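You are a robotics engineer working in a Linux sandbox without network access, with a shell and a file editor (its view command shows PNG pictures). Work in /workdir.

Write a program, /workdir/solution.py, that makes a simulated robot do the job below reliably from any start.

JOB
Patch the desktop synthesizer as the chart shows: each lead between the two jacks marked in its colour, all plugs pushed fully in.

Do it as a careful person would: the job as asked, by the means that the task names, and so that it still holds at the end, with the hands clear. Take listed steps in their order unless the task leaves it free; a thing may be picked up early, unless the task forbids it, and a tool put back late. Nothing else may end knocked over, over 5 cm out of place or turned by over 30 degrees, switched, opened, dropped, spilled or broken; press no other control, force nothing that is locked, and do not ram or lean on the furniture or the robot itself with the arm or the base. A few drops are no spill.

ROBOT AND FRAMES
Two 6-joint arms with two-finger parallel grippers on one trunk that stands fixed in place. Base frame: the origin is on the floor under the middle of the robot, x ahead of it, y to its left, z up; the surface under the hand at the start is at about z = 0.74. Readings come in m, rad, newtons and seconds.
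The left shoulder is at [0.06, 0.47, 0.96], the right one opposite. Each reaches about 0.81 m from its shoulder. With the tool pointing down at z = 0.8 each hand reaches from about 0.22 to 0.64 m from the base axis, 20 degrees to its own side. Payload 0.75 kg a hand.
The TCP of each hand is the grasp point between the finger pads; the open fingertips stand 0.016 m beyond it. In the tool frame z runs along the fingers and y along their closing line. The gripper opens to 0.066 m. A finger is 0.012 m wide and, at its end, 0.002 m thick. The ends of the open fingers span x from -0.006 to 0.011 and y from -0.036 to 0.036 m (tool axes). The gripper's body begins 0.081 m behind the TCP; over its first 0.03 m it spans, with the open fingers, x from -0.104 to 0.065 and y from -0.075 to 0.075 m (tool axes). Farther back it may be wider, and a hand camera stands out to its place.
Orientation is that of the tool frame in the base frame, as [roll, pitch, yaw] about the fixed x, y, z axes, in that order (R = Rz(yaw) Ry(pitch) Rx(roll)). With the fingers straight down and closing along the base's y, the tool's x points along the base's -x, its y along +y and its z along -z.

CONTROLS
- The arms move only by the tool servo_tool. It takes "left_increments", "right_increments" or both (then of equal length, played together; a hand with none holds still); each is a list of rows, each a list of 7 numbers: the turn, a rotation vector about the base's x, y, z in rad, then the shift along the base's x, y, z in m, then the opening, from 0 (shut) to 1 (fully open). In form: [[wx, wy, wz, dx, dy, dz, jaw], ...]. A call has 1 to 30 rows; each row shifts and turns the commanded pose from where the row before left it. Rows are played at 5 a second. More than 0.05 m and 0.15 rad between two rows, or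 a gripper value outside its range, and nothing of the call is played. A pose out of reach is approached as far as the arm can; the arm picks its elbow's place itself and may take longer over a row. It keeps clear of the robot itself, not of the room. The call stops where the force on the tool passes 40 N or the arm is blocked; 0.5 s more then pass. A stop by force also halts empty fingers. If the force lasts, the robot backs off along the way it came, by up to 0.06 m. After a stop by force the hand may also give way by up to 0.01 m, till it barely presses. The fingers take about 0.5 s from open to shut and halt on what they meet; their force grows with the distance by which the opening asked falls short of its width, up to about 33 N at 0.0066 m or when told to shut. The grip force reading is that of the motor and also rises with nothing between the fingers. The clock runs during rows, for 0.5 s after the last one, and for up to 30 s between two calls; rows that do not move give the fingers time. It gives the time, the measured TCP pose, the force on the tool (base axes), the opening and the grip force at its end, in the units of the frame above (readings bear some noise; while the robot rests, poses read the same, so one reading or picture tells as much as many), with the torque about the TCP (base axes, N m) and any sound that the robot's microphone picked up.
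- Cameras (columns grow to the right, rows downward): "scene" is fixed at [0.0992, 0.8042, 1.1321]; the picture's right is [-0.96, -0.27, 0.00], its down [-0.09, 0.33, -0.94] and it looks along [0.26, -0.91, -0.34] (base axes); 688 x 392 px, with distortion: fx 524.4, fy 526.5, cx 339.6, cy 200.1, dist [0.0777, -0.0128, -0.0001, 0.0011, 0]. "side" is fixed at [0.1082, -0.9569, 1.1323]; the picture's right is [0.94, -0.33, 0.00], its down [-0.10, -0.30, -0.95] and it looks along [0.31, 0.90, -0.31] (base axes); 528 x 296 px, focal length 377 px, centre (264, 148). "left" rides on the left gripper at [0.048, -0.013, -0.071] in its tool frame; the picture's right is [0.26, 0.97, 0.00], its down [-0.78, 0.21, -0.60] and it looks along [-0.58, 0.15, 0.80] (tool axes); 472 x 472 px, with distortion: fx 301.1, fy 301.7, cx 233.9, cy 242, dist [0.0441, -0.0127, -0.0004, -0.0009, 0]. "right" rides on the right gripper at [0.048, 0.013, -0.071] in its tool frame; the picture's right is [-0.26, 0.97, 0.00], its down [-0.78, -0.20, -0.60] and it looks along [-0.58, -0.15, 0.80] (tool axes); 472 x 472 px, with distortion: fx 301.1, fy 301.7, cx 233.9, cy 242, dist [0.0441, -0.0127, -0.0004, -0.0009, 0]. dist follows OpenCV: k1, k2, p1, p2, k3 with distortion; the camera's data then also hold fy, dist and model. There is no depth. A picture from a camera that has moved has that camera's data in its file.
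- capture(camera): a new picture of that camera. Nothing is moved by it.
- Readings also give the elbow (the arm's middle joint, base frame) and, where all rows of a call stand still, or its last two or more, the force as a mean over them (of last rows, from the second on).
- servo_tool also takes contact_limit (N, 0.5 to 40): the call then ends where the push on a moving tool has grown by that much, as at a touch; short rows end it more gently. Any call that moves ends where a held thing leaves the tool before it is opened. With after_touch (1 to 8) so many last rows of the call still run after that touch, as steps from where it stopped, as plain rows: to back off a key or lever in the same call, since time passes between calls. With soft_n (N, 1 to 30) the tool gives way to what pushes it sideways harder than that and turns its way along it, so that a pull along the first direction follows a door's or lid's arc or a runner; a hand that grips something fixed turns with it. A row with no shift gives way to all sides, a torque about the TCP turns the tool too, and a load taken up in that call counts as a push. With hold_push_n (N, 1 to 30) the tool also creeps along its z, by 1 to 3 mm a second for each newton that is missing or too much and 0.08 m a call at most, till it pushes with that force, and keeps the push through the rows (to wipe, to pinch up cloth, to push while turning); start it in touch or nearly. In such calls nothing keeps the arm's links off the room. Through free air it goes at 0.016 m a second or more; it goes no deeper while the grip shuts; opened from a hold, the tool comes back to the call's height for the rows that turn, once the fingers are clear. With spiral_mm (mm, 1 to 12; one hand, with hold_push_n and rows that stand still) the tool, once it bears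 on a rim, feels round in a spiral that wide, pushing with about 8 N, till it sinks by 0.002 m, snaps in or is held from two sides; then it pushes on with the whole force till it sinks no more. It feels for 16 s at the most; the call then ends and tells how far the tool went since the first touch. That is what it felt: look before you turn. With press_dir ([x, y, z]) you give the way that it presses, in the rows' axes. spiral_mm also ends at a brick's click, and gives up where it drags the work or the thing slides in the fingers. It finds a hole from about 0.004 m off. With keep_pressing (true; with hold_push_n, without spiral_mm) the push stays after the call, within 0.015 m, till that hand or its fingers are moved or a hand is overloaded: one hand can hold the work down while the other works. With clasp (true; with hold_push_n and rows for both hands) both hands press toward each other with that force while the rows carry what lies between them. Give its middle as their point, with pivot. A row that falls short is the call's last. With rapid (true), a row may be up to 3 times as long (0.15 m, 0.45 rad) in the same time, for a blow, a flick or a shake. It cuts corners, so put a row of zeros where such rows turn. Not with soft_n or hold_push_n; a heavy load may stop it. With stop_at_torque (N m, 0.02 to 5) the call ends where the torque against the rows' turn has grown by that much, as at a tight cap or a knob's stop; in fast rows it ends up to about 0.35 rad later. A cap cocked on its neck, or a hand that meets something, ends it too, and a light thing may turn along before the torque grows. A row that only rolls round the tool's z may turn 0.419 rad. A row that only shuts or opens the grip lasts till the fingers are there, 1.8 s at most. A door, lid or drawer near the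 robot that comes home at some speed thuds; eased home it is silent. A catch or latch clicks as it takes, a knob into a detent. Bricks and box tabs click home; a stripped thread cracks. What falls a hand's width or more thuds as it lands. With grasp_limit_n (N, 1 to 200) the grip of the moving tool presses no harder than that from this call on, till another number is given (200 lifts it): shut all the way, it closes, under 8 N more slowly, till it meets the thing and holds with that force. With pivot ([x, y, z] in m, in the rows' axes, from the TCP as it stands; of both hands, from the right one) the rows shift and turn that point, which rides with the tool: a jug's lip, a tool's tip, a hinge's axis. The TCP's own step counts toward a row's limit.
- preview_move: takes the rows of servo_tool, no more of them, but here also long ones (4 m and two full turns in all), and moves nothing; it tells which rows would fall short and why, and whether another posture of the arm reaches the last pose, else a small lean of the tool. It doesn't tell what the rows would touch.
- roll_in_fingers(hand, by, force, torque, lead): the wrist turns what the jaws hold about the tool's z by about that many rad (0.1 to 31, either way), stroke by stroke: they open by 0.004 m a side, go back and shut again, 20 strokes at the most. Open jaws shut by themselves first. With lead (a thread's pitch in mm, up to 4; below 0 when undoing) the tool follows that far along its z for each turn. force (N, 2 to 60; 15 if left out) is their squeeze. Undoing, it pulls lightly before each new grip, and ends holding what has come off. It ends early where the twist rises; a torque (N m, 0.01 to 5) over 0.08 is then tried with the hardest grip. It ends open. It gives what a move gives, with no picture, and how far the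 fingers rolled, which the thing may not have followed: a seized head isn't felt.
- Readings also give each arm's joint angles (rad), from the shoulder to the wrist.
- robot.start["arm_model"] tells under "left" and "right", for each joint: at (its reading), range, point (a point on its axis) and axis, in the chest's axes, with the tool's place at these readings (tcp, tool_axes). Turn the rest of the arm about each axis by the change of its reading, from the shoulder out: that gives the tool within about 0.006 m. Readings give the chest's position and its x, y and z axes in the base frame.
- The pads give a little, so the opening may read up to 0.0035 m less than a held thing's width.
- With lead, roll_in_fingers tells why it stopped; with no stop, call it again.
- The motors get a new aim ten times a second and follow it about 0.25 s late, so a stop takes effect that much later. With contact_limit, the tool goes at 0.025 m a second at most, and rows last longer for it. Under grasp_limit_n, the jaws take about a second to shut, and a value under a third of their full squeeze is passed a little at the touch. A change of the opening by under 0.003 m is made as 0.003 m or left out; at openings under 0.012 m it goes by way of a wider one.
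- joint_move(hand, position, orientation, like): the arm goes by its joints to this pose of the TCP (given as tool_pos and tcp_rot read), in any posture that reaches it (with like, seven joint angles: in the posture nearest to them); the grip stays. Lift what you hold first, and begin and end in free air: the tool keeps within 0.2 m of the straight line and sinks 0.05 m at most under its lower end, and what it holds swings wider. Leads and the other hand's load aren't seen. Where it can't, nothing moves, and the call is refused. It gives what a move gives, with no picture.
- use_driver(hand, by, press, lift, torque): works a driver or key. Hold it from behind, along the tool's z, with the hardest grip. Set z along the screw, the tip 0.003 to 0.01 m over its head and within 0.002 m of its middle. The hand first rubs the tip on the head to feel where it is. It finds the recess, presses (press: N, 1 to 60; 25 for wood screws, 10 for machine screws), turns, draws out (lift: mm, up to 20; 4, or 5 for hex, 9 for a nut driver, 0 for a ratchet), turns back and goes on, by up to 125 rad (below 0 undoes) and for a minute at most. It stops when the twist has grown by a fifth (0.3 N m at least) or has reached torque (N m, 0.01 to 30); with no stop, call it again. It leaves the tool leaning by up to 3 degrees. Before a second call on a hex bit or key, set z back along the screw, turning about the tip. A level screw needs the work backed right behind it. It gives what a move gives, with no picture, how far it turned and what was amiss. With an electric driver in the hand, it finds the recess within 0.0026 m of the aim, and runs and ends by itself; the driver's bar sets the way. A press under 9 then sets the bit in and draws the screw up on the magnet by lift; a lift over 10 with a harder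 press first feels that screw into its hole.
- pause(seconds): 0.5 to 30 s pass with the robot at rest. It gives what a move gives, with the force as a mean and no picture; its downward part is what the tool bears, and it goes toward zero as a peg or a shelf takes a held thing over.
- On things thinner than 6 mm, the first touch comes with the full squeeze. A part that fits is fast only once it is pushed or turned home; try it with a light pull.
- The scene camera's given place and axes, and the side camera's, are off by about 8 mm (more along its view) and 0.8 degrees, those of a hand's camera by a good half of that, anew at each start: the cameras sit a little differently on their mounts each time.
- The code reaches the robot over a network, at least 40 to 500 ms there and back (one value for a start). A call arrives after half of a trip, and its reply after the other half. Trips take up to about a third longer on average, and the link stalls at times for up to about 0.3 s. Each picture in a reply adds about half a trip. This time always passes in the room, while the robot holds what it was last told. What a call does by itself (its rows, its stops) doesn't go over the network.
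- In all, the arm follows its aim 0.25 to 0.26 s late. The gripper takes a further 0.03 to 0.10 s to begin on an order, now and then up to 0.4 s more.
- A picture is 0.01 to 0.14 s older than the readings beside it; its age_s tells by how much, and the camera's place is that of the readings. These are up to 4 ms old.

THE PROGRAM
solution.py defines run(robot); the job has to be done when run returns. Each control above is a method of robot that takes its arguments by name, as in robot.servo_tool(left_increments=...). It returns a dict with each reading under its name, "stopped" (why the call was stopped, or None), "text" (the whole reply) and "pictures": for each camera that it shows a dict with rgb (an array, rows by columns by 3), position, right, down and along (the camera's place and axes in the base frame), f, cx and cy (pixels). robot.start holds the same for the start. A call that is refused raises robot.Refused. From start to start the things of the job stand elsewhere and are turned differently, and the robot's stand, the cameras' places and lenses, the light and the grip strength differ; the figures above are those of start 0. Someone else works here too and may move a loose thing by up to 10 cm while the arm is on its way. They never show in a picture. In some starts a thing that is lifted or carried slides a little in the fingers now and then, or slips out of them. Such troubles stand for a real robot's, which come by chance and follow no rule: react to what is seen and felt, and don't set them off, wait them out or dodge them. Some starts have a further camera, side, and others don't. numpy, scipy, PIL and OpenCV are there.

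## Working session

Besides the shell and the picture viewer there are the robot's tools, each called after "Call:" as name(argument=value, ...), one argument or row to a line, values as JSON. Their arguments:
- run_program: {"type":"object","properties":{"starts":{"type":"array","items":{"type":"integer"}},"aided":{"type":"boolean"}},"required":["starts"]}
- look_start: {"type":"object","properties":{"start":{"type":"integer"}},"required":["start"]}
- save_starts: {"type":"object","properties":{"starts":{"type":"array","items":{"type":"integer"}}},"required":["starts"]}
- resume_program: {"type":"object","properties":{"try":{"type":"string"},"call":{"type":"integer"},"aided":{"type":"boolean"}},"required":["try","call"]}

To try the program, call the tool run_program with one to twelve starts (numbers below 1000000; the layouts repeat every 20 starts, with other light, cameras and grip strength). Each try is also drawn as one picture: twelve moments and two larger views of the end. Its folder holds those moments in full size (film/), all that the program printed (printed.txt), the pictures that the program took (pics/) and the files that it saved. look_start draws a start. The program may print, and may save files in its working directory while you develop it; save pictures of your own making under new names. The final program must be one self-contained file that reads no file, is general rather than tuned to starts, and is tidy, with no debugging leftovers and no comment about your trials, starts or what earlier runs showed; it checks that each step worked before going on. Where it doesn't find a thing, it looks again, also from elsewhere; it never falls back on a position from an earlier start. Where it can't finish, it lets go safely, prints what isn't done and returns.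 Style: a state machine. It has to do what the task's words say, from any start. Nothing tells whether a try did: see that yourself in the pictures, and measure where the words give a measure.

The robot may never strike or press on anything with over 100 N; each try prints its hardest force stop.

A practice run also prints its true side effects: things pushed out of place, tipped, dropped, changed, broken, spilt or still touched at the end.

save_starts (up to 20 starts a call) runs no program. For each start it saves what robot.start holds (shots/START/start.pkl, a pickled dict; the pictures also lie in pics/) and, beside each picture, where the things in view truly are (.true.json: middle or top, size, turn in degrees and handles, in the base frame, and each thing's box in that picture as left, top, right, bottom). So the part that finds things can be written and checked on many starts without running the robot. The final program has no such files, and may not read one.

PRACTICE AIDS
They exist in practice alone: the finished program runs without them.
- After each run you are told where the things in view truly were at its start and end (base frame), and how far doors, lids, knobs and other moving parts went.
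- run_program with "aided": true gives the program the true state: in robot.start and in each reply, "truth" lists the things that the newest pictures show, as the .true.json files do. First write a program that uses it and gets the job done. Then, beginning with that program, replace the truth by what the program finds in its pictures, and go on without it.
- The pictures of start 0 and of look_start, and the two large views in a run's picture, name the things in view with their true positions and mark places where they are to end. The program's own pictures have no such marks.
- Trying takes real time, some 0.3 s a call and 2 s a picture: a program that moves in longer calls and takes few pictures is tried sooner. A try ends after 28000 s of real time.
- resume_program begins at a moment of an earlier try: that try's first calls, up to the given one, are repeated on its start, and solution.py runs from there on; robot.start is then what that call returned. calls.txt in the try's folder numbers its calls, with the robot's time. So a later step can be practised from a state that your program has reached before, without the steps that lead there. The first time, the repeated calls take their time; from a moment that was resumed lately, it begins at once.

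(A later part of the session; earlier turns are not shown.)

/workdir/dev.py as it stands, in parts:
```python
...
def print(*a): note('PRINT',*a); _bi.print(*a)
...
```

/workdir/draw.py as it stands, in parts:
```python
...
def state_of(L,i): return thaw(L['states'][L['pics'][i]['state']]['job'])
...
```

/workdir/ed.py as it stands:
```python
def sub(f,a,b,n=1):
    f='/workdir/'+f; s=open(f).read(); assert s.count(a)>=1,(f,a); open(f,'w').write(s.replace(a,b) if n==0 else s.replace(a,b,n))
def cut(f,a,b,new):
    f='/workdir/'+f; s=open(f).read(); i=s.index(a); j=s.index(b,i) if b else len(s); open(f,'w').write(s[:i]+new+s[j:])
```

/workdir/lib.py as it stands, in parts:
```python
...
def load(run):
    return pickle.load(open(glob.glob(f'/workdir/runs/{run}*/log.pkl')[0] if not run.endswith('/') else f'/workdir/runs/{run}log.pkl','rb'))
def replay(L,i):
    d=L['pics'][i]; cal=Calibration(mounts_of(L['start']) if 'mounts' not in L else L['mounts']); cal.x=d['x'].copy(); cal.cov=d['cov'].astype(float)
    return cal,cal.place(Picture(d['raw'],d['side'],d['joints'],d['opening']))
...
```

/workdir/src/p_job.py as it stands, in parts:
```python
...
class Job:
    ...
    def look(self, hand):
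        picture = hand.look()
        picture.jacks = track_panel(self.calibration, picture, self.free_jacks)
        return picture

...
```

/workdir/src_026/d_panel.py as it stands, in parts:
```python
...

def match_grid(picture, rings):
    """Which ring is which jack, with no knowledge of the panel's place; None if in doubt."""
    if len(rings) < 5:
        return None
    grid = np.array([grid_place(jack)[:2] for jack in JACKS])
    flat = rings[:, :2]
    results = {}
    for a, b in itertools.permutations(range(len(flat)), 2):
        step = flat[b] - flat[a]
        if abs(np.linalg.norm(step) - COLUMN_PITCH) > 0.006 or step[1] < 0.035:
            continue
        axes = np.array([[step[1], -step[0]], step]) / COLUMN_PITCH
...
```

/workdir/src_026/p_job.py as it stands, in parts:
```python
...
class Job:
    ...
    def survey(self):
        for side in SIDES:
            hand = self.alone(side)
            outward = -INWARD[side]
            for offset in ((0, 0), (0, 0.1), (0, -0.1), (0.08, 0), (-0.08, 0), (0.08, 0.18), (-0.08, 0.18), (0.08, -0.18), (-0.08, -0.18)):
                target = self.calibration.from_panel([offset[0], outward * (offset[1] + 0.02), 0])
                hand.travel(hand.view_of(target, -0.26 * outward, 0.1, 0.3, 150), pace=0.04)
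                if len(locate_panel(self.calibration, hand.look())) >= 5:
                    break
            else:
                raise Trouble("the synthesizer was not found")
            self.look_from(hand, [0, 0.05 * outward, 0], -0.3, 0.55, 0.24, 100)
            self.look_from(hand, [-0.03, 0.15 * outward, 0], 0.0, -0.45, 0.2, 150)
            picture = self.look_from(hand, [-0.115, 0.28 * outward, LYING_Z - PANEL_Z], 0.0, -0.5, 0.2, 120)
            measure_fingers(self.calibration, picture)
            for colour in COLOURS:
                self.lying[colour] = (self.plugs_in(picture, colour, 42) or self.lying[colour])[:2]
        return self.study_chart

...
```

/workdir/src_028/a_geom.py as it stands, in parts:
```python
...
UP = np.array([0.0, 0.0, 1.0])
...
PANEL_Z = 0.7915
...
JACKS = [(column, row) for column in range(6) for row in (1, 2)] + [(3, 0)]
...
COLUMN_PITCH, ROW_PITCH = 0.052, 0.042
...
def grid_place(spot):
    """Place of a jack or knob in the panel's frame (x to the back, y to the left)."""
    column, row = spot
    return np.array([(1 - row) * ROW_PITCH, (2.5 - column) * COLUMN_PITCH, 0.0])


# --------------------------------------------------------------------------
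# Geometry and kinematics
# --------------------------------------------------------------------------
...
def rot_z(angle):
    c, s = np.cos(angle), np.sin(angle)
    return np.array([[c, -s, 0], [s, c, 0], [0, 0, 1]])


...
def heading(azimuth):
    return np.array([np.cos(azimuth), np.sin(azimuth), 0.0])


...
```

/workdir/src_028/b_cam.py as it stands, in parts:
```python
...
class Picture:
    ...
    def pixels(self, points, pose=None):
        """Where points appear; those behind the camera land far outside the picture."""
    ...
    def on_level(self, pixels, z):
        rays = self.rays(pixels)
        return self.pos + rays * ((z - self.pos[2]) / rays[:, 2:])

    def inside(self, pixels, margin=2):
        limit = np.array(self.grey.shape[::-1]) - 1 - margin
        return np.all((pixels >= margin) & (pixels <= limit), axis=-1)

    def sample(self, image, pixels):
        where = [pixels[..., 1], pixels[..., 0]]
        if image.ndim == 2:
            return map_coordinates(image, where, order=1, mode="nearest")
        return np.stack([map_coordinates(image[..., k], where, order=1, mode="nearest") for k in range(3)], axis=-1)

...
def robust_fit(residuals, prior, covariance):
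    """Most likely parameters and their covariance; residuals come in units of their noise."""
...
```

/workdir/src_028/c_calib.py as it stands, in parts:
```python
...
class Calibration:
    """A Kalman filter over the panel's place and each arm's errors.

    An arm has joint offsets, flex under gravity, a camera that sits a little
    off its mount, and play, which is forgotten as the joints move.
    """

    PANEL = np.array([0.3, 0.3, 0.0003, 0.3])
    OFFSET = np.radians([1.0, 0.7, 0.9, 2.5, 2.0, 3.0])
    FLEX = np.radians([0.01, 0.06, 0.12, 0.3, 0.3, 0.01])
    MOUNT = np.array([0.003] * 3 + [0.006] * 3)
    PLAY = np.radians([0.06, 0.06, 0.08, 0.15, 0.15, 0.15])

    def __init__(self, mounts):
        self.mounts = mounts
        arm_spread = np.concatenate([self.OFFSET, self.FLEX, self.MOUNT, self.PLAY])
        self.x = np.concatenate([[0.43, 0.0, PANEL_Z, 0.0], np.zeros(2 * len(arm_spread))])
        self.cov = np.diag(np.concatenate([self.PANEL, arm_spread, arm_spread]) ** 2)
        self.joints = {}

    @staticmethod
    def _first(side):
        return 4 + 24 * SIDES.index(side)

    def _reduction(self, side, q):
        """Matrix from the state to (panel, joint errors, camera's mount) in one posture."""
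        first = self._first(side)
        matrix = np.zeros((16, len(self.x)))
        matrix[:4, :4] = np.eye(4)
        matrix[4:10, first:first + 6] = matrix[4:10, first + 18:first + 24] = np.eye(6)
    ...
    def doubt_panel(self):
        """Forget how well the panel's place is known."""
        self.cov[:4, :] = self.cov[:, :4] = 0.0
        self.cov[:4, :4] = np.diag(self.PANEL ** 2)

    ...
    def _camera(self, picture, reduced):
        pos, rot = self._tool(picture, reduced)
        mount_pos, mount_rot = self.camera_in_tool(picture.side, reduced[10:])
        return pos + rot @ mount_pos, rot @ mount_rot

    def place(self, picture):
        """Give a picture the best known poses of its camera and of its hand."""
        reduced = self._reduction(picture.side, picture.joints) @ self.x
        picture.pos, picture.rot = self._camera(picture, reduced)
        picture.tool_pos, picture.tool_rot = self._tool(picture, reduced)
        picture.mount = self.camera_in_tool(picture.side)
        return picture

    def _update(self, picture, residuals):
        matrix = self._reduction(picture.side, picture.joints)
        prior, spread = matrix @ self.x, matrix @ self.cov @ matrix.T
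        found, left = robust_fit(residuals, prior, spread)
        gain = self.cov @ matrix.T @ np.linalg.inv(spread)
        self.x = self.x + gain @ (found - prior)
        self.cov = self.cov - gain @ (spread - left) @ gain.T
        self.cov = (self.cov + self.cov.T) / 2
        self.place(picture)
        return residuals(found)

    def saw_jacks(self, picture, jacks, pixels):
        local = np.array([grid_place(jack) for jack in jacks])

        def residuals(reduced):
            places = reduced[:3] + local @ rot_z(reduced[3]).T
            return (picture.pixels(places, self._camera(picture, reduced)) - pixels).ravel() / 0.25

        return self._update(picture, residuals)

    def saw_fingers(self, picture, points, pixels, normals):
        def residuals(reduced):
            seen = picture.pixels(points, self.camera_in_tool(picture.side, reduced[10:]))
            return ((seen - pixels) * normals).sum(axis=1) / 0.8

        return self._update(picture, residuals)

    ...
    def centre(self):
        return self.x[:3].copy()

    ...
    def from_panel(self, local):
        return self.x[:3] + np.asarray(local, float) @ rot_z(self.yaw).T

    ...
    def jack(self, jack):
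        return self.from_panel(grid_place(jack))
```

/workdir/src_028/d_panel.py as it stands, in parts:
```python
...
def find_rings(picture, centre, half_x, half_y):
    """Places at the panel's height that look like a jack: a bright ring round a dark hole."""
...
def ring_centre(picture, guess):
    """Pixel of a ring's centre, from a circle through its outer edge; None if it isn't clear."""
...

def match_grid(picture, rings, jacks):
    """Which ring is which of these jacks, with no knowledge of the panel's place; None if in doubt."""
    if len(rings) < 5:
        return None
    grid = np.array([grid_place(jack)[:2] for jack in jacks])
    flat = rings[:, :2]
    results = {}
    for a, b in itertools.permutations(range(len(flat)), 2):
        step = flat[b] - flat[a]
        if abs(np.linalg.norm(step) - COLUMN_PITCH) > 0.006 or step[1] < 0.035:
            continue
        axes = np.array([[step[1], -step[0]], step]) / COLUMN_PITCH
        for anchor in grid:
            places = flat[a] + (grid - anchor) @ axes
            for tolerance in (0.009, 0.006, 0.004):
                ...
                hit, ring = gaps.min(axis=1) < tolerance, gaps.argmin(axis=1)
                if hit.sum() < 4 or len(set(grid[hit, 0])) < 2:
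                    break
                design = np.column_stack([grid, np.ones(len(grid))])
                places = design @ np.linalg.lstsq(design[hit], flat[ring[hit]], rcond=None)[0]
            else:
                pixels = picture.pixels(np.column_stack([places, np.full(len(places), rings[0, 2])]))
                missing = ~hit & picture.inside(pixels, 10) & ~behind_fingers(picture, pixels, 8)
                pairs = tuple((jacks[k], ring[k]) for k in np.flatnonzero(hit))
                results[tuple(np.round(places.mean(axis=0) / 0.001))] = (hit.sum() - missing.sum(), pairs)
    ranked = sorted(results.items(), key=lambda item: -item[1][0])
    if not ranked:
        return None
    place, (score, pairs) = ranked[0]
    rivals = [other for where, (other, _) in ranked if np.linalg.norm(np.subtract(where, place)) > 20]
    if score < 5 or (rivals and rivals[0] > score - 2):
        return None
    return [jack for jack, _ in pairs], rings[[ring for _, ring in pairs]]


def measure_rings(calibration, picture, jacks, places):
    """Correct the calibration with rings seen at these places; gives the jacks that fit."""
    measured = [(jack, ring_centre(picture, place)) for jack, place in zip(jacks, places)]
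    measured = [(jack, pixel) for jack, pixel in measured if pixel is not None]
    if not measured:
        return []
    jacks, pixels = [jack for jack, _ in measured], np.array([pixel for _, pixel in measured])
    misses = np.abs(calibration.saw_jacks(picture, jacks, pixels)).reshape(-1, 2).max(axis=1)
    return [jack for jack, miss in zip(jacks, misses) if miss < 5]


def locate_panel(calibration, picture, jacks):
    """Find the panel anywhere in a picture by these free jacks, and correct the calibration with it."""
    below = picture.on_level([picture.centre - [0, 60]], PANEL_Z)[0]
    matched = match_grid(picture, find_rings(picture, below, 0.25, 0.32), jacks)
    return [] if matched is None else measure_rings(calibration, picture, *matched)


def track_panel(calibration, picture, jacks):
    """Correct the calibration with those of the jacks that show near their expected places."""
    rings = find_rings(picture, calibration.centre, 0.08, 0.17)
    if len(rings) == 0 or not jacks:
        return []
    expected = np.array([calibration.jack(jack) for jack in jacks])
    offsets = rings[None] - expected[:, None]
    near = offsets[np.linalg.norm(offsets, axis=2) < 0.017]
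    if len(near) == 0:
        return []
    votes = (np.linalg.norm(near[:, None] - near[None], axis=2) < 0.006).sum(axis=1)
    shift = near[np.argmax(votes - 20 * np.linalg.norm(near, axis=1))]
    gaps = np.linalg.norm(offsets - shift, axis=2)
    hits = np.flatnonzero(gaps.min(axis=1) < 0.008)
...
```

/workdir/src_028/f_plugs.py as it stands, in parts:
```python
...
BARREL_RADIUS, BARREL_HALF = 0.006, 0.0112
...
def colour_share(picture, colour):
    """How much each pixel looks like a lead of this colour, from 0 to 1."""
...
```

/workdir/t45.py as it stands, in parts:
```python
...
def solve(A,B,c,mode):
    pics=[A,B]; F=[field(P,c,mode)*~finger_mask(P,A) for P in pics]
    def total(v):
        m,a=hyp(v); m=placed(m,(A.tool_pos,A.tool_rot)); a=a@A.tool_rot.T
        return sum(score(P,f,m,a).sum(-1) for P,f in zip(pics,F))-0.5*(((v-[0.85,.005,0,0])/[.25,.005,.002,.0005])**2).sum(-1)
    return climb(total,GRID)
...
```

```bash
cd /workdir && cat src/e_fingers.py src/f_plugs.py src/g_chart.py
```

```text
# --------------------------------------------------------------------------
# Seeing the fingers
# --------------------------------------------------------------------------

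# A fingertip in tool axes: its two corners, its thickness, and how it widens toward the hand.
TIP_FRONT, TIP_BACK, TIP_Z, TIP_THICKNESS = 0.0072, -0.0026, 0.016, 0.002
FRONT_SLOPE, OUTER_SLOPE, BACK_SLOPE, INNER_SLOPE = 0.217, 0.413, 0.346, 0.093
FULL_OPENING = 0.066
PAD = np.array([0.0023, 0.0, 0.0095])   # where a held plug's axis crosses the fingertips


def finger_edges(opening, sign):
    """The three edges of a finger's outline as its hand's camera sees it: start, run, way inward."""
    inner = sign * opening / 2
    return [(np.array([TIP_FRONT, inner + sign * TIP_THICKNESS, TIP_Z]),
             0.02 * np.array([FRONT_SLOPE, sign * OUTER_SLOPE, -1.0]), np.array([-1.0, 0.0, 0.0])),
            (np.array([TIP_FRONT, inner, TIP_Z]),
             np.array([TIP_BACK - TIP_FRONT, 0.0, 0.0]), np.array([0.0, sign, -1.0])),
            (np.array([TIP_BACK, inner, TIP_Z]),
             0.035 * np.array([-BACK_SLOPE, sign * INNER_SLOPE, -1.0]), np.array([0.0, sign, 0.0]))]


def edge_pixels(picture, points, runs, inward, pose=None):
    """Pixels of points on an outline, and the outline's outward normals there."""
    pixels = picture.pixels(points, pose)
    along = unit(picture.pixels(points + 1e-4 * unit(runs), pose) - pixels + 1e-9)
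    normals = np.column_stack([along[:, 1], -along[:, 0]])
    within = picture.pixels(points + 1e-4 * inward, pose) - pixels
    return pixels, normals * -np.sign((within * normals).sum(axis=1))[:, None]


def find_edges(picture, image, pixels, normals, reach):
    """The steepest rise of an image along each normal: its pixel and its height."""
    offsets = np.arange(-reach - 1, reach + 1.01, 0.5)
    profiles = picture.sample(image, pixels[:, None] + offsets[None, :, None] * normals[:, None])
    index, height = strongest(profiles[:, 4:] - profiles[:, :-4])
    return pixels + (0.5 * index - reach)[:, None] * normals, height * picture.inside(pixels)


def behind_fingers(picture, pixels, margin):
    """Which pixels are covered by the fingers, or lie within a margin of them."""
    covered = np.zeros(np.shape(pixels)[:-1], bool)
    for sign in (-1, 1):
        starts, runs, inward = map(np.array, zip(*finger_edges(picture.opening, sign)))
        middles, normals = edge_pixels(picture, starts + runs / 2, runs, inward, picture.mount)
        covered |= (((pixels[..., None, :] - middles) * normals).sum(axis=-1) < margin).all(axis=-1)
    return covered


def finger_mask(picture):
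    return behind_fingers(picture, np.dstack(np.indices(picture.grey.shape)[::-1]), 2)


def measure_fingers(calibration, picture):
    """Correct the camera's mount with the dark fingers' outline against a lighter ground."""
    samples = [(start + share * run, run, inward) for sign in (-1, 1)
               for start, run, inward in finger_edges(picture.opening, sign)
               for share in np.linspace(0.15, 0.85, 8)]
    points, runs, inward = map(np.array, zip(*samples))
    pixels, normals = edge_pixels(picture, points, runs, inward, picture.mount)
    smooth = cv2.GaussianBlur(picture.grey, (0, 0), 1.0)
    shifts = np.mgrid[-30:31, -30:31].reshape(2, -1).T
    for finger in np.split(np.arange(len(points)), 2):
        trial = pixels[finger] + shifts[:, None]
        outer, inner = (picture.sample(smooth, trial + way * normals[finger]) + 15 for way in (2, -2))
        pixels[finger] += shifts[np.clip(np.log(outer / inner), -0.1, 0.3).sum(axis=1).argmax()]
    pixels, heights = find_edges(picture, smooth, pixels, normals, 4)
    good = heights > 6
    if good.sum() < 30:
        return False
    return np.median(np.abs(calibration.saw_fingers(picture, points[good], pixels[good], normals[good]))) < 1


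# --------------------------------------------------------------------------
# Seeing the plugs
# --------------------------------------------------------------------------

HUES = {"red": (3, 8), "orange": (24, 8), "yellow": (51, 13), "green": (131, 30), "blue": (218, 30)}  # middle and range
COLOURS = [*HUES, "white"]

Plug = namedtuple("Plug", "colour middle axis")
# A plug along its axis, from the barrel's middle toward the pin.
BARREL_RADIUS, BARREL_HALF = 0.006, 0.0112
PIN_RADIUS, PIN_TIP = 0.00175, 0.0257
LYING_Z = MAT_Z + BARREL_RADIUS
HOME_DEPTH = PIN_TIP - BARREL_HALF  # of the pin's tip under the panel


def colour_share(picture, colour):
    """How much each pixel looks like a lead of this colour, from 0 to 1."""
    smooth = picture.smooth
    high, low = smooth.max(axis=2), smooth.min(axis=2)
    saturation = (high - low) / (high + 10)
    if colour == "white":
        ground = cv2.medianBlur(np.uint8(low), 91) + 5.0
        return np.clip((low / ground - 1.3) / 0.4, 0, 1) * np.clip((0.42 - saturation) / 0.12, 0, 1)
    hue = cv2.cvtColor(smooth, cv2.COLOR_RGB2HSV)[..., 0]
    middle, span = HUES[colour]
    beyond, warm = np.abs((hue - middle + 180) % 360 - 180) - span, middle < 90
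    match = np.clip(1 - beyond / (5 if warm else 20), 0, 1)
    return match * np.clip((saturation - (0.38 if warm else 0.2)) / 0.25, 0, 1)


def plug_pattern(step):
    """Points round a lying plug, x toward its pin, weighted by whether they should have its colour."""
    grid = plane_grid(np.zeros(3), 0.024, 0.011, step).reshape(-1, 3)
    x, y = grid[:, 0], np.abs(grid[:, 1])
    barrel = (np.abs(x) < BARREL_HALF) & (y < BARREL_RADIUS)
    sleeve = (x <= -BARREL_HALF) & (y < 0.003)
    flank = ((y > BARREL_RADIUS + 0.001) & (x < BARREL_HALF)) | ((x < -0.014) & (y > 0.005))
    front = (x > BARREL_HALF + 0.001) & (x < 0.02) & (y < BARREL_RADIUS)
    weights = sum(weight * part / part.sum() for weight, part in ((0.75, barrel), (0.25, sleeve), (-0.6, flank), (-0.4, front)))
    return grid[weights != 0], weights[weights != 0]


def find_lying_plugs(picture, colour, centre, half, z=LYING_Z):
    """Plugs of a colour that lie at a height near a place: (score, middle, axis), the clearest first."""
    step = 0.001
    points = plane_grid(np.array([centre[0], centre[1], z]), half, half, step)
    flat, seen = picture.flattened(colour_share(picture, colour) * ~finger_mask(picture), points)
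    flat = flat * seen
    thick = cv2.distanceTransform((flat > 0.5).astype(np.uint8), cv2.DIST_L2, 3)
    count, labels, stats, middles = cv2.connectedComponentsWithStats((thick > 4).astype(np.uint8))
    pattern, weights = plug_pattern(0.0015)
    found = []
    for label in range(1, count):
        if stats[label, cv2.CC_STAT_AREA] > 500:
            continue
        best = (0.0, middles[label][::-1], 0.0)
        for angles, reach, stride in ((np.arange(0, 6.28, 0.2), 6, 3), (np.arange(-0.15, 0.16, 0.05), 2, 1)):
            shifts = best[1] + np.mgrid[-reach:reach + 1:stride, -reach:reach + 1:stride].reshape(2, -1).T
            for angle in best[2] + angles:
                where = shifts[:, None] + (pattern @ rot_z(angle).T)[:, :2] / step
                scores = map_coordinates(flat, where.transpose(2, 0, 1), order=1) @ weights
                if scores.max() > best[0]:
                    best = (scores.max(), shifts[scores.argmax()], angle)
        if best[0] > 0.5:
            found.append((best[0], points[0, 0] + step * np.append(best[1], 0), heading(best[2])))
    return sorted(found, key=lambda plug: -plug[0])


# Where a plug's outline is sampled: along the flanks of sleeve, barrel and pin, and round the barrel's rims.
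FLANK_LEVELS = np.concatenate([np.linspace(-0.0215, -0.015, 5), np.linspace(-0.0095, 0.0095, 12), np.linspace(0.016, 0.023, 5)])
FLANK_RADII = np.concatenate([np.linspace(0.0028, 0.0036, 5), np.full(12, BARREL_RADIUS - 0.0001), np.full(5, PIN_RADIUS)])
RIM_ANGLES = np.concatenate([np.linspace(0.5, 1.15, 4), np.pi - np.linspace(0.5, 1.15, 4)])


def plug_outline(middles, axes, eye):
    """For each of many poses of a plug: points on its outline, and the way the outline runs there."""
    middles, axes = middles[:, None], axes[:, None]
    height = ((eye - middles) * axes).sum(axis=2, keepdims=True)
    toward = unit(eye - middles - height * axes)
    side = np.cross(axes, toward)
    points = [middles + FLANK_LEVELS[:, None] * axes + sign * FLANK_RADII[:, None] * side for sign in (1, -1)]
    runs = [np.broadcast_to(axes, flank.shape) for flank in points]
    cos, sin = np.cos(RIM_ANGLES)[:, None], np.sin(RIM_ANGLES)[:, None]
    for level in (BARREL_HALF, -BARREL_HALF):
        bulge = toward * np.sign((level - height) * level)
        points.append(middles + level * axes + BARREL_RADIUS * (cos * side + sin * bulge))
        runs.append(cos * bulge - sin * side)
    return np.concatenate(points, axis=1), np.concatenate(runs, axis=1)


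def edge_field(picture, holder=None):
    """The edges of a picture, bright or dark alike, as complex numbers with twice their direction.

    The hand's own fingers are left out, and the nearer finger of the hand that took the picture holder.
    """
    slope = cv2.Sobel(picture.smooth, -1, 1, 0, scale=1 / 8) + 1j * cv2.Sobel(picture.smooth, -1, 0, 1, scale=1 / 8)
    field = (slope * slope).sum(axis=2) / (cv2.GaussianBlur((np.abs(slope) ** 2).sum(axis=2), (0, 0), 1.5) + 1.6 ** 2)
    hidden = np.uint8(finger_mask(picture))
    if holder is not None:
        points = finger_points(holder.opening)
        nearer = points[points[:, 1] * ((picture.pos - holder.tool_pos) @ holder.tool_rot)[1] > 0]
        outline = cv2.convexHull(np.int32(np.round(picture.pixels(placed(nearer, (holder.tool_pos, holder.tool_rot))))))
        cv2.polylines(cv2.fillConvexPoly(hidden, outline, 1), [outline], True, 1, 2)
    return field * (hidden == 0)


class View:
    """A picture to match plugs against, whose poses are given in some frame."""

    def __init__(self, picture, frame=(np.zeros(3), np.eye(3)), holder=None):
        self.picture, self.frame, self.edges = picture, frame, edge_field(picture, holder)

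    def match(self, middles, axes):
        """About how many points of each pose's outline lie on an edge that runs their way."""
        points, runs = plug_outline(placed(middles, self.frame), axes @ self.frame[1].T, self.picture.pos)
        pixels = self.picture.pixels(points)
        along = unit(self.picture.pixels(points + 1e-4 * runs) - pixels + 1e-9)
        edges = map_coordinates(self.edges, [pixels[..., 1], pixels[..., 0]], order=1)
        return -(edges * (along[..., 0] - 1j * along[..., 1]) ** 2).real.sum(axis=1)


def climb(merit, trials, scatter):
    """The parameters of the greatest merit, sought round the best of these trials."""
    random = np.random.default_rng(0)
    for shrink in 0.6 ** np.arange(7):
        best = trials[np.argsort(-merit(trials))[:25]]
        spread = np.cov(best.T) + np.diag((shrink * np.array(scatter)) ** 2)
        trials = np.vstack([best, random.multivariate_normal(best[0], spread, 200)])
    return trials[[merit(trials).argmax()]]


def grid_of(*ranges):
    return np.array(list(itertools.product(*ranges)), float)


def fit_held_plug(views, grip, swing_seen=None):
    """Middle and axis, in tool axes, of the plug that was taken with a grip; the views are in the tool's frame."""
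    meant = np.array([grip.swing, grip.at, 0.0, 0.0])
    swivel = 0.5 if grip.at > BARREL_HALF else 0.2      # its cable turns a plug that is held by the pin more easily

    def poses(x):
        swing, at, deeper, across = x.T[..., None]
        axes = np.sin(swing) * [1, 0, 0] + np.cos(swing) * [0, 0, 1]
        return PAD - at * axes + deeper * np.cross([0, 1, 0], axes) + across * [0, 1, 0], axes

    def merit(x):
        unusual = (((x - meant) / [swivel, 0.005, 0.003, 0.0005]) ** 2).sum(axis=1)
        if swing_seen is not None:
            unusual += np.minimum(((x[:, 0] - swing_seen) / 0.015) ** 2, 16)
        return sum(view.match(*poses(x)) for view in views) - 0.5 * unusual

    trials = meant + grid_of(swivel * np.linspace(-2.4, 2.4, round(80 * swivel) + 1), np.arange(-0.0088, 0.0089, 0.0008),
                             np.arange(-0.006, 0.0061, 0.001), [0])
    return poses(climb(merit, trials, (0.02, 0.0003, 0.0003, 0.0003)))


def fit_lying_plug(views, middle, axis):
    """Middle and axis of a free plug that the first view shows about here, pointing either way.

    With a second view, its height and slope are found too; with one, they are kept.
    """
    sight = unit(middle - views[0].picture.pos)
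    across = unit(np.cross(sight, axis))
    moves = np.array([np.cross(across, sight), across, sight / -sight[2]])

    def poses(x):
        yaw, dip = x.T[3:, :, None]
        return middle + x[:, :3] @ moves, unit(np.cos(dip) * (np.cos(yaw) * axis + np.sin(yaw) * across) + np.sin(dip) * sight)

    def merit_in(chosen):
        def merit(x):
            middles, axes = poses(x)
            aloft = np.minimum(((middles[:, 2] - LYING_Z) / 0.003) ** 2, 8)
            sloping = np.minimum((axes[:, 2] / 0.04) ** 2, 10) + (axes[:, 2] / 0.3) ** 2
            return sum(view.match(middles, axes) for view in chosen) - 0.5 * (aloft + sloping)
        return merit

    turns = np.concatenate([np.linspace(-0.12, 0.12, 5) + way for way in (0, np.pi)])
    trials = grid_of(np.arange(-0.004, 0.0041, 0.0008), np.arange(-0.0024, 0.0025, 0.0006), [0], turns, [0])
    best = climb(merit_in(views[:1]), trials, (0.0004, 0.0003, 0, 0.02, 0))
    if len(views) > 1:
        drops = middle[2] - np.arange(MAT_Z - 0.006, PANEL_Z + 0.045, 0.0015)
        trials = best + grid_of((-0.001, 0, 0.001), [0], drops, [0], np.arange(-0.9, 0.91, 0.1))
        best = climb(merit_in(views), trials, (0.0004, 0.0003, 0.001, 0.02, 0.05))
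    return poses(best)


def standing_plug(views, colour, ring):
    """The plug that stands in a jack, home or not, and how clearly each view shows it."""

    def poses(x):
        return ring + x, np.broadcast_to(-UP, x.shape)

    def merit(x):
        return sum(view.match(*poses(x)) for view in views) - 0.5 * ((x[:, :2] / 0.0005) ** 2).sum(axis=1)

    aside = (-0.0006, 0, 0.0006)
    fit = poses(climb(merit, grid_of(aside, aside, np.arange(BARREL_HALF - 0.001, PIN_TIP, 0.0005)), (0.0002,) * 3))
    return Plug(colour, fit[0][0], -UP), [view.match(*fit)[0] for view in views]


def aligned_view(picture, rings):
    """A view whose camera is turned a little, so that it fits best with plugs that are home in these jacks."""
    view, rot, angles = View(picture), picture.rot, np.linspace(-0.016, 0.016, 13)

    def merit(change):
        picture.rot = rot @ turn(change)
        return home_scores(view, rings).sum() - 0.5 * (change @ change) / 0.003 ** 2

    merit(max(grid_of(angles, angles, [0]), key=merit))
    return view


def home_scores(view, rings):
    """How clearly a view shows a plug that is home in each of these jacks."""
    middles = np.reshape(rings, (-1, 3)) + BARREL_HALF * UP
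    return view.match(middles, np.broadcast_to(-UP, middles.shape)) if len(middles) else np.zeros(0)


def cable_at(pictures, ring):
    """The way to push a cable that all these pictures show lying on or against a jack; None if there is none."""
    circle = np.array([heading(angle) for angle in np.linspace(0, 2 * np.pi, 48, endpoint=False)])
    for colour in COLOURS:
        radii, height = ((0.0082,), 0.0007) if colour == "white" else ((0.004, 0.006, 0.0078), 0.002)
        offsets = np.vstack([radius * circle for radius in radii])
        shares = [picture.sample(colour_share(picture, colour), picture.pixels(ring + offsets + height * UP)) for picture in pictures]
        covered = offsets[np.min(shares, axis=0) > 0.5, :2]
        if len(covered) >= 4 * len(radii):
            across = np.linalg.eigh(np.cov(covered.T))[1][:, 0]
            return np.append(across if across @ covered.mean(axis=0) > 0 else -across, 0.0)
    return None


# --------------------------------------------------------------------------
# Reading the chart
# --------------------------------------------------------------------------

# The chart leans back behind the synthesizer; its drawing of the panel, in the panel's frame.
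CHART_MIDDLE, CHART_SLOPE = np.array([0.255, 0.0, 0.089]), 1.04
CHART_SCALE = 1.23


def find_discs(picture, points):
    """Coloured discs on a dark ground, in a plane given as a millimetre grid: (colour, place)."""
    radius = np.hypot(*np.mgrid[-15:16, -15:16])
    disc, around = np.uint8(radius <= 6), np.float32(np.abs(radius - 13.5) <= 1)
    around /= around.sum()
    grey, seen = picture.flattened(picture.grey, points)
    if not seen.any():
        return []
    paper = np.percentile(grey[seen], 90)
    dark = cv2.filter2D(np.float32(seen & (grey < 0.6 * paper)), -1, around) > 0.6
    found = []
    for colour in COLOURS:
        share = picture.flattened(colour_share(picture, colour), points)[0] * seen
        if colour == "white":
            share = share * (grey > 0.7 * paper)
        inner = cv2.erode(share, disc)
        marked = dark & (inner > 0.5) & (inner - cv2.filter2D(share, -1, around) > 0.25)
        middles = cv2.connectedComponentsWithStats(marked.astype(np.uint8))[3][1:]
        found += [(colour, 0.001 * middle[::-1]) for middle in middles]
    return found


def read_chart(calibration, picture):
    """The colour of each jack whose mark a picture shows; empty unless the marks fit the jacks in one way only."""
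    points = plane_grid(calibration.from_panel(CHART_MIDDLE), 0.2, 0.32, 0.001, rot_z(calibration.yaw) @ rot_y(-CHART_SLOPE))
    discs = find_discs(picture, points)
    places = np.array([place for _, place in discs])
    grid = np.array([grid_place(jack)[:2] for jack in JACKS])
    design = np.column_stack([grid, np.ones(len(grid))])
    readings = set()
    for scale, place, anchor in itertools.product(CHART_SCALE * np.array([1.0, 0.85, 1.15]), places, grid):
        expected = place + scale * (grid - anchor)
        for tolerance in (0.018, 0.012, 0.006):
            gaps = np.linalg.norm(expected[:, None] - places[None], axis=2)
            hit, disc = gaps.min(axis=1) < tolerance, gaps.argmin(axis=1)
            if hit.sum() < 7:
                break
            expected = design @ np.linalg.lstsq(design[hit], places[disc[hit]], rcond=None)[0]
        else:
            readings.add(tuple((JACKS[k], discs[disc[k]][0]) for k in np.flatnonzero(hit)))
    best, rival = (sorted(readings, key=len, reverse=True) + [(), ()])[:2]
    return dict(best) if len(best) >= 10 and len(best) > len(rival) else {}
```

```bash
cd /workdir && cp -r src src_029 && cat ed.py && python3 - <<'EOF'
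from ed import *
cut('src/c_calib.py','    def _update(self, picture, residuals):','    def saw_fingers(','''    def _update(self, picture, residuals, most=np.inf):
        """Take in what a picture shows, unless it misfits by more than this; gives whether it was taken in."""
        matrix = self._reduction(picture.side, picture.joints)
        prior, spread = matrix @ self.x, matrix @ self.cov @ matrix.T
        found, left, misfit = robust_fit(residuals, prior, spread)
        if misfit > most:
            return False
        gain = self.cov @ matrix.T @ np.linalg.inv(spread)
        self.x = self.x + gain @ (found - prior)
        self.cov = self.cov - gain @ (spread - left) @ gain.T
        self.cov = (self.cov + self.cov.T) / 2
        self.place(picture)
        return True

    def saw_jacks(self, picture, jacks, pixels):
        local = np.array([grid_place(jack) for jack in jacks])

        def residuals(reduced):
            places = reduced[:3] + local @ rot_z(reduced[3]).T
            return (picture.pixels(places, self._camera(picture, reduced)) - pixels).ravel() / 0.25

        return self._update(picture, residuals, self.MOST_MISFIT + 2 * len(jacks))

''')
EOF
grep -n "measure_fingers\|saw_fingers\|robust_fit\|locate_panel\|track_panel\|doubt_panel" src/*.py dev.py draw.py
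```

```text
def sub(f,a,b,n=1):
    f='/workdir/'+f; s=open(f).read(); assert s.count(a)>=1,(f,a); open(f,'w').write(s.replace(a,b) if n==0 else s.replace(a,b,n))
def cut(f,a,b,new):
    f='/workdir/'+f; s=open(f).read(); i=s.index(a); j=s.index(b,i) if b else len(s); open(f,'w').write(s[:i]+new+s[j:])
src/b_cam.py:80:def robust_fit(residuals, prior, covariance):
src/c_calib.py:51:    def doubt_panel(self):
src/c_calib.py:99:        found, left, misfit = robust_fit(residuals, prior, spread)
src/c_calib.py:118:    def saw_fingers(self, picture, points, pixels, normals):
src/d_panel.py:106:def locate_panel(calibration, picture, jacks):
src/d_panel.py:113:def track_panel(calibration, picture, jacks):
src/e_fingers.py:56:def measure_fingers(calibration, picture):
src/e_fingers.py:73:    return np.median(np.abs(calibration.saw_fingers(picture, points[good], pixels[good], normals[good]))) < 1
src/p_job.py:99:        picture.jacks = track_panel(self.calibration, picture, self.free_jacks)
src/p_job.py:117:                if len(locate_panel(self.calibration, hand.look(), JACKS)) >= 5:
src/p_job.py:124:            measure_fingers(self.calibration, picture)
src/p_job.py:231:        measure_fingers(self.calibration, picture)
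src/p_job.py:557:        self.calibration.doubt_panel()
src/p_job.py:558:        locate_panel(self.calibration, picture, self.free_jacks)
dev.py:36:_wrap(None,'track_panel',lambda r,c,p,*a: _LAST.__setitem__(p.side,r))
draw.py:18:    J=state_of(L,i); cal,B=replay(L,i+1); A=cal.place(replay(L,i)[1]); track_panel(cal,B,[j for j in JACKS if j not in J['seated']]); cal.place(A); return J,cal,A,B
```

```bash
cd /workdir && python3 - <<'EOF'
from ed import *
cut('src/b_cam.py','def robust_fit(',None,'''def robust_fit(residuals, prior, covariance):
    """Most likely parameters, their covariance, and the misfit that is left; residuals come in units of their noise."""
    x = np.array(prior, float)
    information = np.linalg.inv(covariance)
    for _ in range(10):
        r = residuals(x)
        slopes = np.column_stack([(residuals(x + 1e-6 * e) - r) / 1e-6 for e in np.eye(len(x))])
        weights = 1 / (1 + (r / 2.5) ** 2)
        total = information + slopes.T @ (weights[:, None] * slopes)
        x = x - np.linalg.solve(total, slopes.T @ (weights * r) + information @ (x - prior))
    return x, np.linalg.inv(total), (x - prior) @ information @ (x - prior) - 2.5 ** 2 * np.log(weights).sum()
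''')
sub('src/c_calib.py','''0.15, 0.15, 0.15])
''','''0.15, 0.15, 0.15])
    MOST_MISFIT = 25    # jacks that misfit by more are not where the panel is thought to be
''')
sub('src/c_calib.py','''/ 0.8

        return self._update(picture, residuals)''','''/ 0.8

        self._update(picture, residuals)''')
cut('src/e_fingers.py','    if good.sum() < 30:',None,'''    if good.sum() >= 30:
        calibration.saw_fingers(picture, points[good], pixels[good], normals[good])
''')
sub('src/d_panel.py','''def match_grid(picture, rings, jacks):
    """Which ring is which of these jacks, with no knowledge of the panel's place; None if in doubt."""
    if len(rings) < 5:
        return None
    grid = np.array([grid_place(jack)[:2] for jack in jacks])
    flat = rings[:, :2]
''','''def match_grid(picture, rings):
    """The jack of each ring that is one, with no knowledge of the panel's place; empty if in doubt."""
    grid, flat = JACK_PLACES[:, :2], rings[:, :2]
''')
sub('src/d_panel.py','pairs = tuple((jacks[k], ring[k]) for k in np.flatnonzero(hit))','pairs = {JACKS[k]: rings[ring[k]] for k in np.flatnonzero(hit)}')
cut('src/d_panel.py','''    if not ranked:''',None,'''    if not ranked:
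        return {}
    place, (score, pairs) = ranked[0]
    rival = max((other for where, (other, _) in ranked if np.linalg.norm(np.subtract(where, place)) > 20), default=0)
    return pairs if score >= max(5, rival + 2) else {}


def match_near(calibration, rings, jacks):
    """The rings that lie near the expected places of these jacks, all off by about as much."""
    offsets = rings[None] - np.array([calibration.jack(jack) for jack in jacks])[:, None]
    near = offsets[np.linalg.norm(offsets, axis=2) < 0.017]
    if len(near) == 0:
        return {}
    votes = (cdist(near, near) < 0.006).sum(axis=1)
    gaps = np.linalg.norm(offsets - near[np.argmax(votes - 20 * np.linalg.norm(near, axis=1))], axis=2)
    return {jack: rings[gap.argmin()] for jack, gap in zip(jacks, gaps) if gap.min() < 0.008}


def match_shifted(calibration, picture, rings, seated):
    """The rings as jacks of a panel that has been shifted to where it accounts best for them and for the seated plugs."""
    free = np.array([jack not in seated for jack in JACKS])
    trials = np.array([calibration.from_panel(JACK_PLACES)]
                      + [ring + (JACK_PLACES - anchor) @ rot_z(calibration.yaw + angle).T
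                         for ring in rings for anchor in JACK_PLACES[free] for angle in np.linspace(-0.5, 0.5, 51)])
    gaps = np.linalg.norm(trials[:, :, None] - rings, axis=3)
    scores = np.exp(-(gaps[:, free].min(axis=2) / 0.004) ** 2).sum(axis=1)
    for colour in set(seated.values()):
        barrels = trials[:, [seated.get(jack) == colour for jack in JACKS]] + BARREL_HALF * UP
        pixels = picture.pixels(barrels)
        scores += (picture.sample(colour_share(picture, colour), pixels) * picture.inside(pixels)).sum(axis=1)
    best = scores.argmax()
    rivals = np.linalg.norm(trials - trials[best], axis=2).mean(axis=1) > 0.025
    if scores[best] < max(scores[0] + 0.9, scores[rivals].max() + 1.4):
        return {}
    return {jack: rings[gap.argmin()] for jack, gap in zip(JACKS, gaps[best]) if jack not in seated and gap.min() < 0.006}


def measure_rings(calibration, picture, places, shifted=False):
    """Correct the calibration with the jacks that are seen at about these places; gives them, if they fit."""
    pixels = {jack: pixel for jack, place in places.items() if (pixel := ring_centre(picture, place)) is not None}
    if pixels and shifted:
        calibration.doubt_panel()
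    return list(pixels) if pixels and calibration.saw_jacks(picture, pixels) else []


def locate_panel(calibration, picture):
    """Find the empty panel anywhere in a picture, and correct the calibration with it; gives the jacks that were seen."""
    below = picture.on_level([picture.centre - [0, 60]], PANEL_Z)[0]
    return measure_rings(calibration, picture, match_grid(picture, find_rings(picture, below, 0.25, 0.32)))


def track_panel(calibration, picture, seated):
    """Correct the calibration with the free jacks that a picture shows, also if the panel has been shifted; gives them."""
    rings = find_rings(picture, calibration.centre, 0.18, 0.27)
    if len(rings) == 0:
        return []
    return (measure_rings(calibration, picture, match_near(calibration, rings, [jack for jack in JACKS if jack not in seated]))
            or measure_rings(calibration, picture, match_shifted(calibration, picture, rings, seated), shifted=True))
''')
sub('src/c_calib.py','''    def saw_jacks(self, picture, jacks, pixels):
        local = np.array([grid_place(jack) for jack in jacks])
''','''    def saw_jacks(self, picture, seen):
        """Take in the pixel of each jack that was seen; gives whether they fit."""
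        local, pixels = np.array([grid_place(jack) for jack in seen]), np.array(list(seen.values()))
''')
sub('src/c_calib.py','2 * len(jacks))','2 * len(seen))')
sub('src/a_geom.py','''(2.5 - column) * COLUMN_PITCH, 0.0])
''','''(2.5 - column) * COLUMN_PITCH, 0.0])


JACK_PLACES = np.array([grid_place(jack) for jack in JACKS])
''')
sub('src/g_chart.py','grid = np.array([grid_place(jack)[:2] for jack in JACKS])','grid = JACK_PLACES[:, :2]')
sub('src/p_job.py','track_panel(self.calibration, picture, self.free_jacks)','track_panel(self.calibration, picture, self.seated)')
sub('src/p_job.py','hand.look(), JACKS)) >= 5','hand.look())) >= 5')
sub('draw.py',"track_panel(cal,B,[j for j in JACKS if j not in J['seated']])","track_panel(cal,B,J['seated'])")
EOF
cat > t69.py <<'EOF'
# normal pictures: any false shift? any rejected?  + synthetic shifts
import sys,time
from lib import *
import lib
rng=np.random.default_rng(1); rows=[]
for run in sys.argv[2:]:
    L=load(run+'/'); first={}
    for i,d in enumerate(L['pics']):
        if d['tag'] in('pick',): continue
        J=state_of(L,i); cal,P=replay(L,i); seated=J['seated']
        if d['tag']=='release': continue
        if d['tag']=='survey' and not first.get(d['side']):
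            r=locate_panel(cal,P); first[d['side']]=len(r)>=5; rows.append(('loc',run,i,len(r))); continue
        n=[0]; old=cal.doubt_panel; cal.doubt_panel=lambda:(n.__setitem__(0,1),old())
        rej=[]; sj=cal.saw_jacks; cal.saw_jacks=lambda *a:(rej.append(sj(*a)),rej[-1])[1]
        t=time.process_time(); r=track_panel(cal,P,seated); t=time.process_time()-t
        rows.append(('norm',run,i,d['tag'],len(r),n[0],rej,t))
        if sys.argv[1]=='s' and d['tag'] in('watch','inspect') and not n[0]:
            good=cal.from_panel(JACK_PLACES)
            for size in(0.012,0.1):
                c2,P2=replay(L,i); a=rng.uniform(0,6.28); c2.x[:2]+=size*rng.uniform(.4,1)*heading(a)[:2]; c2.x[3]+=rng.uniform(-1,1)*(0.03 if size<.02 else 0.25)
                e0=np.linalg.norm(c2.from_panel(JACK_PLACES)-good,axis=1)
                r2=track_panel(c2,P2,seated); e=np.linalg.norm(c2.from_panel(JACK_PLACES)-good,axis=1)
                rows.append(('shift',run,i,d['tag'],size,len(seated),len(r),len(r2),e0.mean(),e.mean(),e[JACKS.index(J['jack'])]))
pickle.dump(rows,open(f'/tmp/t69_{sys.argv[2]}.pkl','wb'))
EOF
cat > t70.py <<'EOF'
import pickle,glob,numpy as np
from collections import Counter
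R=[r for f in glob.glob('/tmp/t69_*.pkl') for r in pickle.load(open(f,'rb'))]
print('locate',Counter(r[3] for r in R if r[0]=='loc'))
N=[r for r in R if r[0]=='norm']; print(len(N),'time',np.percentile([r[7] for r in N],[50,99,100]),'fit',sum(r[4]>0 for r in N))
for r in N:
    if r[5] or False in r[6]: print(r)
for tag in('watch','inspect'):
  for size in(0.012,0.1):
    for lo,hi in((0,2),(3,6),(7,9),(10,12)):
        S=[r for r in R if r[0]=='shift' and r[3]==tag and r[4]==size and lo<=r[5]<=hi]
        if S: print(tag,size,lo,hi,Counter('no rings' if r[6]==0 and r[7]==0 else 'none' if r[7]==0 else 'right' if r[10]<0.002 else 'near' if r[9]<0.02 else 'WRONG' for r in S))
EOF
rm -f /tmp/t69_*; (python3 t69.py s 028_start6{0,1,2,3,4,5} & python3 t69.py s 028_start6{6,7,8,9} 028_start7{0,1}; wait) 2>&1 | tail; python3 t70.py
```

```text
locate Counter({11: 8, 13: 7, 12: 6, 8: 1, 7: 1, 5: 1})
2219 time [0.03987608 0.10950091 0.14666935] fit 1722
watch 0.012 0 2 Counter({'none': 77, 'near': 5, 'right': 2})
watch 0.012 3 6 Counter({'none': 77, 'right': 40, 'near': 20, 'no rings': 3})
watch 0.012 7 9 Counter({'none': 66, 'right': 42, 'near': 24, 'no rings': 8})
watch 0.012 10 12 Counter({'right': 32, 'no rings': 12, 'near': 9, 'none': 9})
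watch 0.1 0 2 Counter({'none': 74, 'WRONG': 9, 'right': 1})
watch 0.1 3 6 Counter({'none': 88, 'right': 37, 'WRONG': 10, 'no rings': 3, 'near': 2})
watch 0.1 7 9 Counter({'none': 74, 'right': 48, 'no rings': 9, 'WRONG': 5, 'near': 4})
watch 0.1 10 12 Counter({'right': 35, 'none': 14, 'no rings': 12, 'WRONG': 1})
inspect 0.012 10 12 Counter({'near': 75, 'right': 74, 'no rings': 42, 'none': 4})
inspect 0.1 10 12 Counter({'near': 125, 'no rings': 42, 'WRONG': 19, 'right': 8, 'none': 1})
```

```bash
cd /workdir && python3 - <<'EOF'
from ed import *
cut('src/c_calib.py','    def doubt_panel(self):','    @staticmethod\n    def _shifted','''    def shift_panel(self, centre, yaw):
        """Give the panel a new place, which is known only roughly."""
        self.x[[0, 1, 3]] = centre[0], centre[1], yaw
        self.cov[:4, :] = self.cov[:, :4] = 0.0
        self.cov[:4, :4] = np.diag(self.SHIFTED_PANEL ** 2)

''')
sub('src/c_calib.py','''    OFFSET =''','''    SHIFTED_PANEL = np.array([0.01, 0.01, 0.0003, 0.05])
    OFFSET =''')
cut('src/d_panel.py','def match_shifted(',None,'''def measure_rings(calibration, picture, places):
    """Correct the calibration with the jacks that are seen at about these places; gives them, if they fit."""
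    pixels = {jack: pixel for jack, place in places.items() if (pixel := ring_centre(picture, place)) is not None}
    return list(pixels) if pixels and calibration.saw_jacks(picture, pixels) else []


def locate_panel(calibration, picture):
    """Find the empty panel anywhere in a picture, and correct the calibration with it; gives the jacks that were seen."""
    below = picture.on_level([picture.centre - [0, 60]], PANEL_Z)[0]
    return measure_rings(calibration, picture, match_grid(picture, find_rings(picture, below, 0.25, 0.32)))


def shifted_place(calibration, picture, rings, seated):
    """The panel's middle and yaw, if one other than the known one accounts clearly best for the rings and the seated plugs."""
    free = [jack not in seated for jack in JACKS]
    places = [(calibration.centre, calibration.yaw)] + [
        (ring - rot_z(yaw) @ anchor, yaw)
        for ring in rings for anchor in JACK_PLACES[free] for yaw in calibration.yaw + np.linspace(-0.5, 0.5, 51)]
    trials = np.array([centre + JACK_PLACES @ rot_z(yaw).T for centre, yaw in places])
    gaps = np.linalg.norm(trials[:, free, None] - rings, axis=3).min(axis=2)
    scores = np.exp(-(gaps / 0.004) ** 2).sum(axis=1)
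    for colour in set(seated.values()):
        pixels = picture.pixels(trials[:, [seated.get(jack) == colour for jack in JACKS]] + BARREL_HALF * UP)
        scores += (picture.sample(colour_share(picture, colour), pixels) * picture.inside(pixels)).sum(axis=1)
    best = scores.argmax()
    rivals = np.linalg.norm(trials - trials[best], axis=2).mean(axis=1) > 0.025
    return places[best] if scores[best] > max(scores[0] + 0.9, scores[rivals].max() + 1.4) else None


def track_panel(calibration, picture, seated):
    """Correct the calibration with the free jacks that a picture shows, also if the panel has been shifted; gives them."""
    rings, free = find_rings(picture, calibration.centre, 0.18, 0.27), [jack for jack in JACKS if jack not in seated]
    seen = measure_rings(calibration, picture, match_near(calibration, rings, free))
    if len(rings) and not seen and (place := shifted_place(calibration, picture, rings, seated)) is not None:
        calibration.shift_panel(*place)
        seen = measure_rings(calibration, picture, match_near(calibration, rings, free))
    return seen
''')
sub('t69.py',"old=cal.doubt_panel; cal.doubt_panel=lambda:(n.__setitem__(0,1),old())","old=cal.shift_panel; cal.shift_panel=lambda *a:(n.__setitem__(0,1),old(*a))")
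sub('t69.py',"in('watch','inspect')","in('watch','inspect','check','survey')")
sub('t69.py',"e[JACKS.index(J['jack'])]))","e[JACKS.index(J['jack'] or (0,1))]))")
sub('t70.py',"for tag in('watch','inspect')","for tag in('survey','watch','check','inspect')")
sub('t70.py',"'near' if r[9]<0.02 else 'WRONG'","'near' if r[9]<0.02 else 'WRONG' if abs(r[9]-r[8])>0.005 else 'alias%d'%r[7]")
EOF
rm -f /tmp/t69_*; (python3 t69.py s 028_start6{0,1,2,3,4,5} & python3 t69.py s 028_start6{6,7,8,9} 028_start7{0,1}; wait) 2>&1 | tail; python3 t70.py
```

```text
locate Counter({11: 8, 13: 7, 12: 6, 8: 1, 7: 1, 5: 1})
2219 time [0.04071098 0.11167995 0.15428066] fit 1722
('norm', '028_start71', 114, 'take_over', 0, 1, [], 0.1140892360000123)
survey 0.012 0 2 Counter({'near': 28, 'no rings': 24, 'none': 18, 'right': 2})
survey 0.1 0 2 Counter({'none': 38, 'no rings': 24, 'alias1': 7, 'WRONG': 3})
watch 0.012 0 2 Counter({'none': 75, 'near': 7, 'right': 2})
watch 0.012 3 6 Counter({'none': 79, 'right': 42, 'near': 16, 'no rings': 3})
watch 0.012 7 9 Counter({'none': 63, 'right': 49, 'near': 20, 'no rings': 8})
watch 0.012 10 12 Counter({'right': 33, 'no rings': 12, 'none': 11, 'near': 6})
watch 0.1 0 2 Counter({'none': 76, 'alias1': 7, 'right': 1})
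watch 0.1 3 6 Counter({'none': 89, 'right': 42, 'alias1': 4, 'no rings': 3, 'near': 2})
watch 0.1 7 9 Counter({'none': 73, 'right': 52, 'no rings': 9, 'alias1': 4, 'near': 2})
watch 0.1 10 12 Counter({'right': 39, 'no rings': 12, 'none': 10, 'near': 1})
check 0.012 0 2 Counter({'none': 33, 'right': 15})
check 0.012 3 6 Counter({'none': 58, 'right': 33, 'near': 4, 'no rings': 1})
check 0.012 7 9 Counter({'right': 46, 'none': 14, 'near': 8, 'no rings': 4})
check 0.012 10 12 Counter({'no rings': 27, 'right': 18, 'none': 17, 'near': 10})
check 0.1 0 2 Counter({'none': 30, 'right': 13, 'alias1': 5})
check 0.1 3 6 Counter({'none': 56, 'right': 34, 'alias1': 3, 'near': 2, 'no rings': 1})
check 0.1 7 9 Counter({'right': 49, 'none': 13, 'near': 6, 'no rings': 4})
check 0.1 10 12 Counter({'no rings': 27, 'right': 20, 'none': 13, 'near': 12})
inspect 0.012 10 12 Counter({'near': 123, 'no rings': 42, 'right': 21, 'none': 9})
inspect 0.1 10 12 Counter({'near': 131, 'no rings': 42, 'right': 21, 'none': 1})
```

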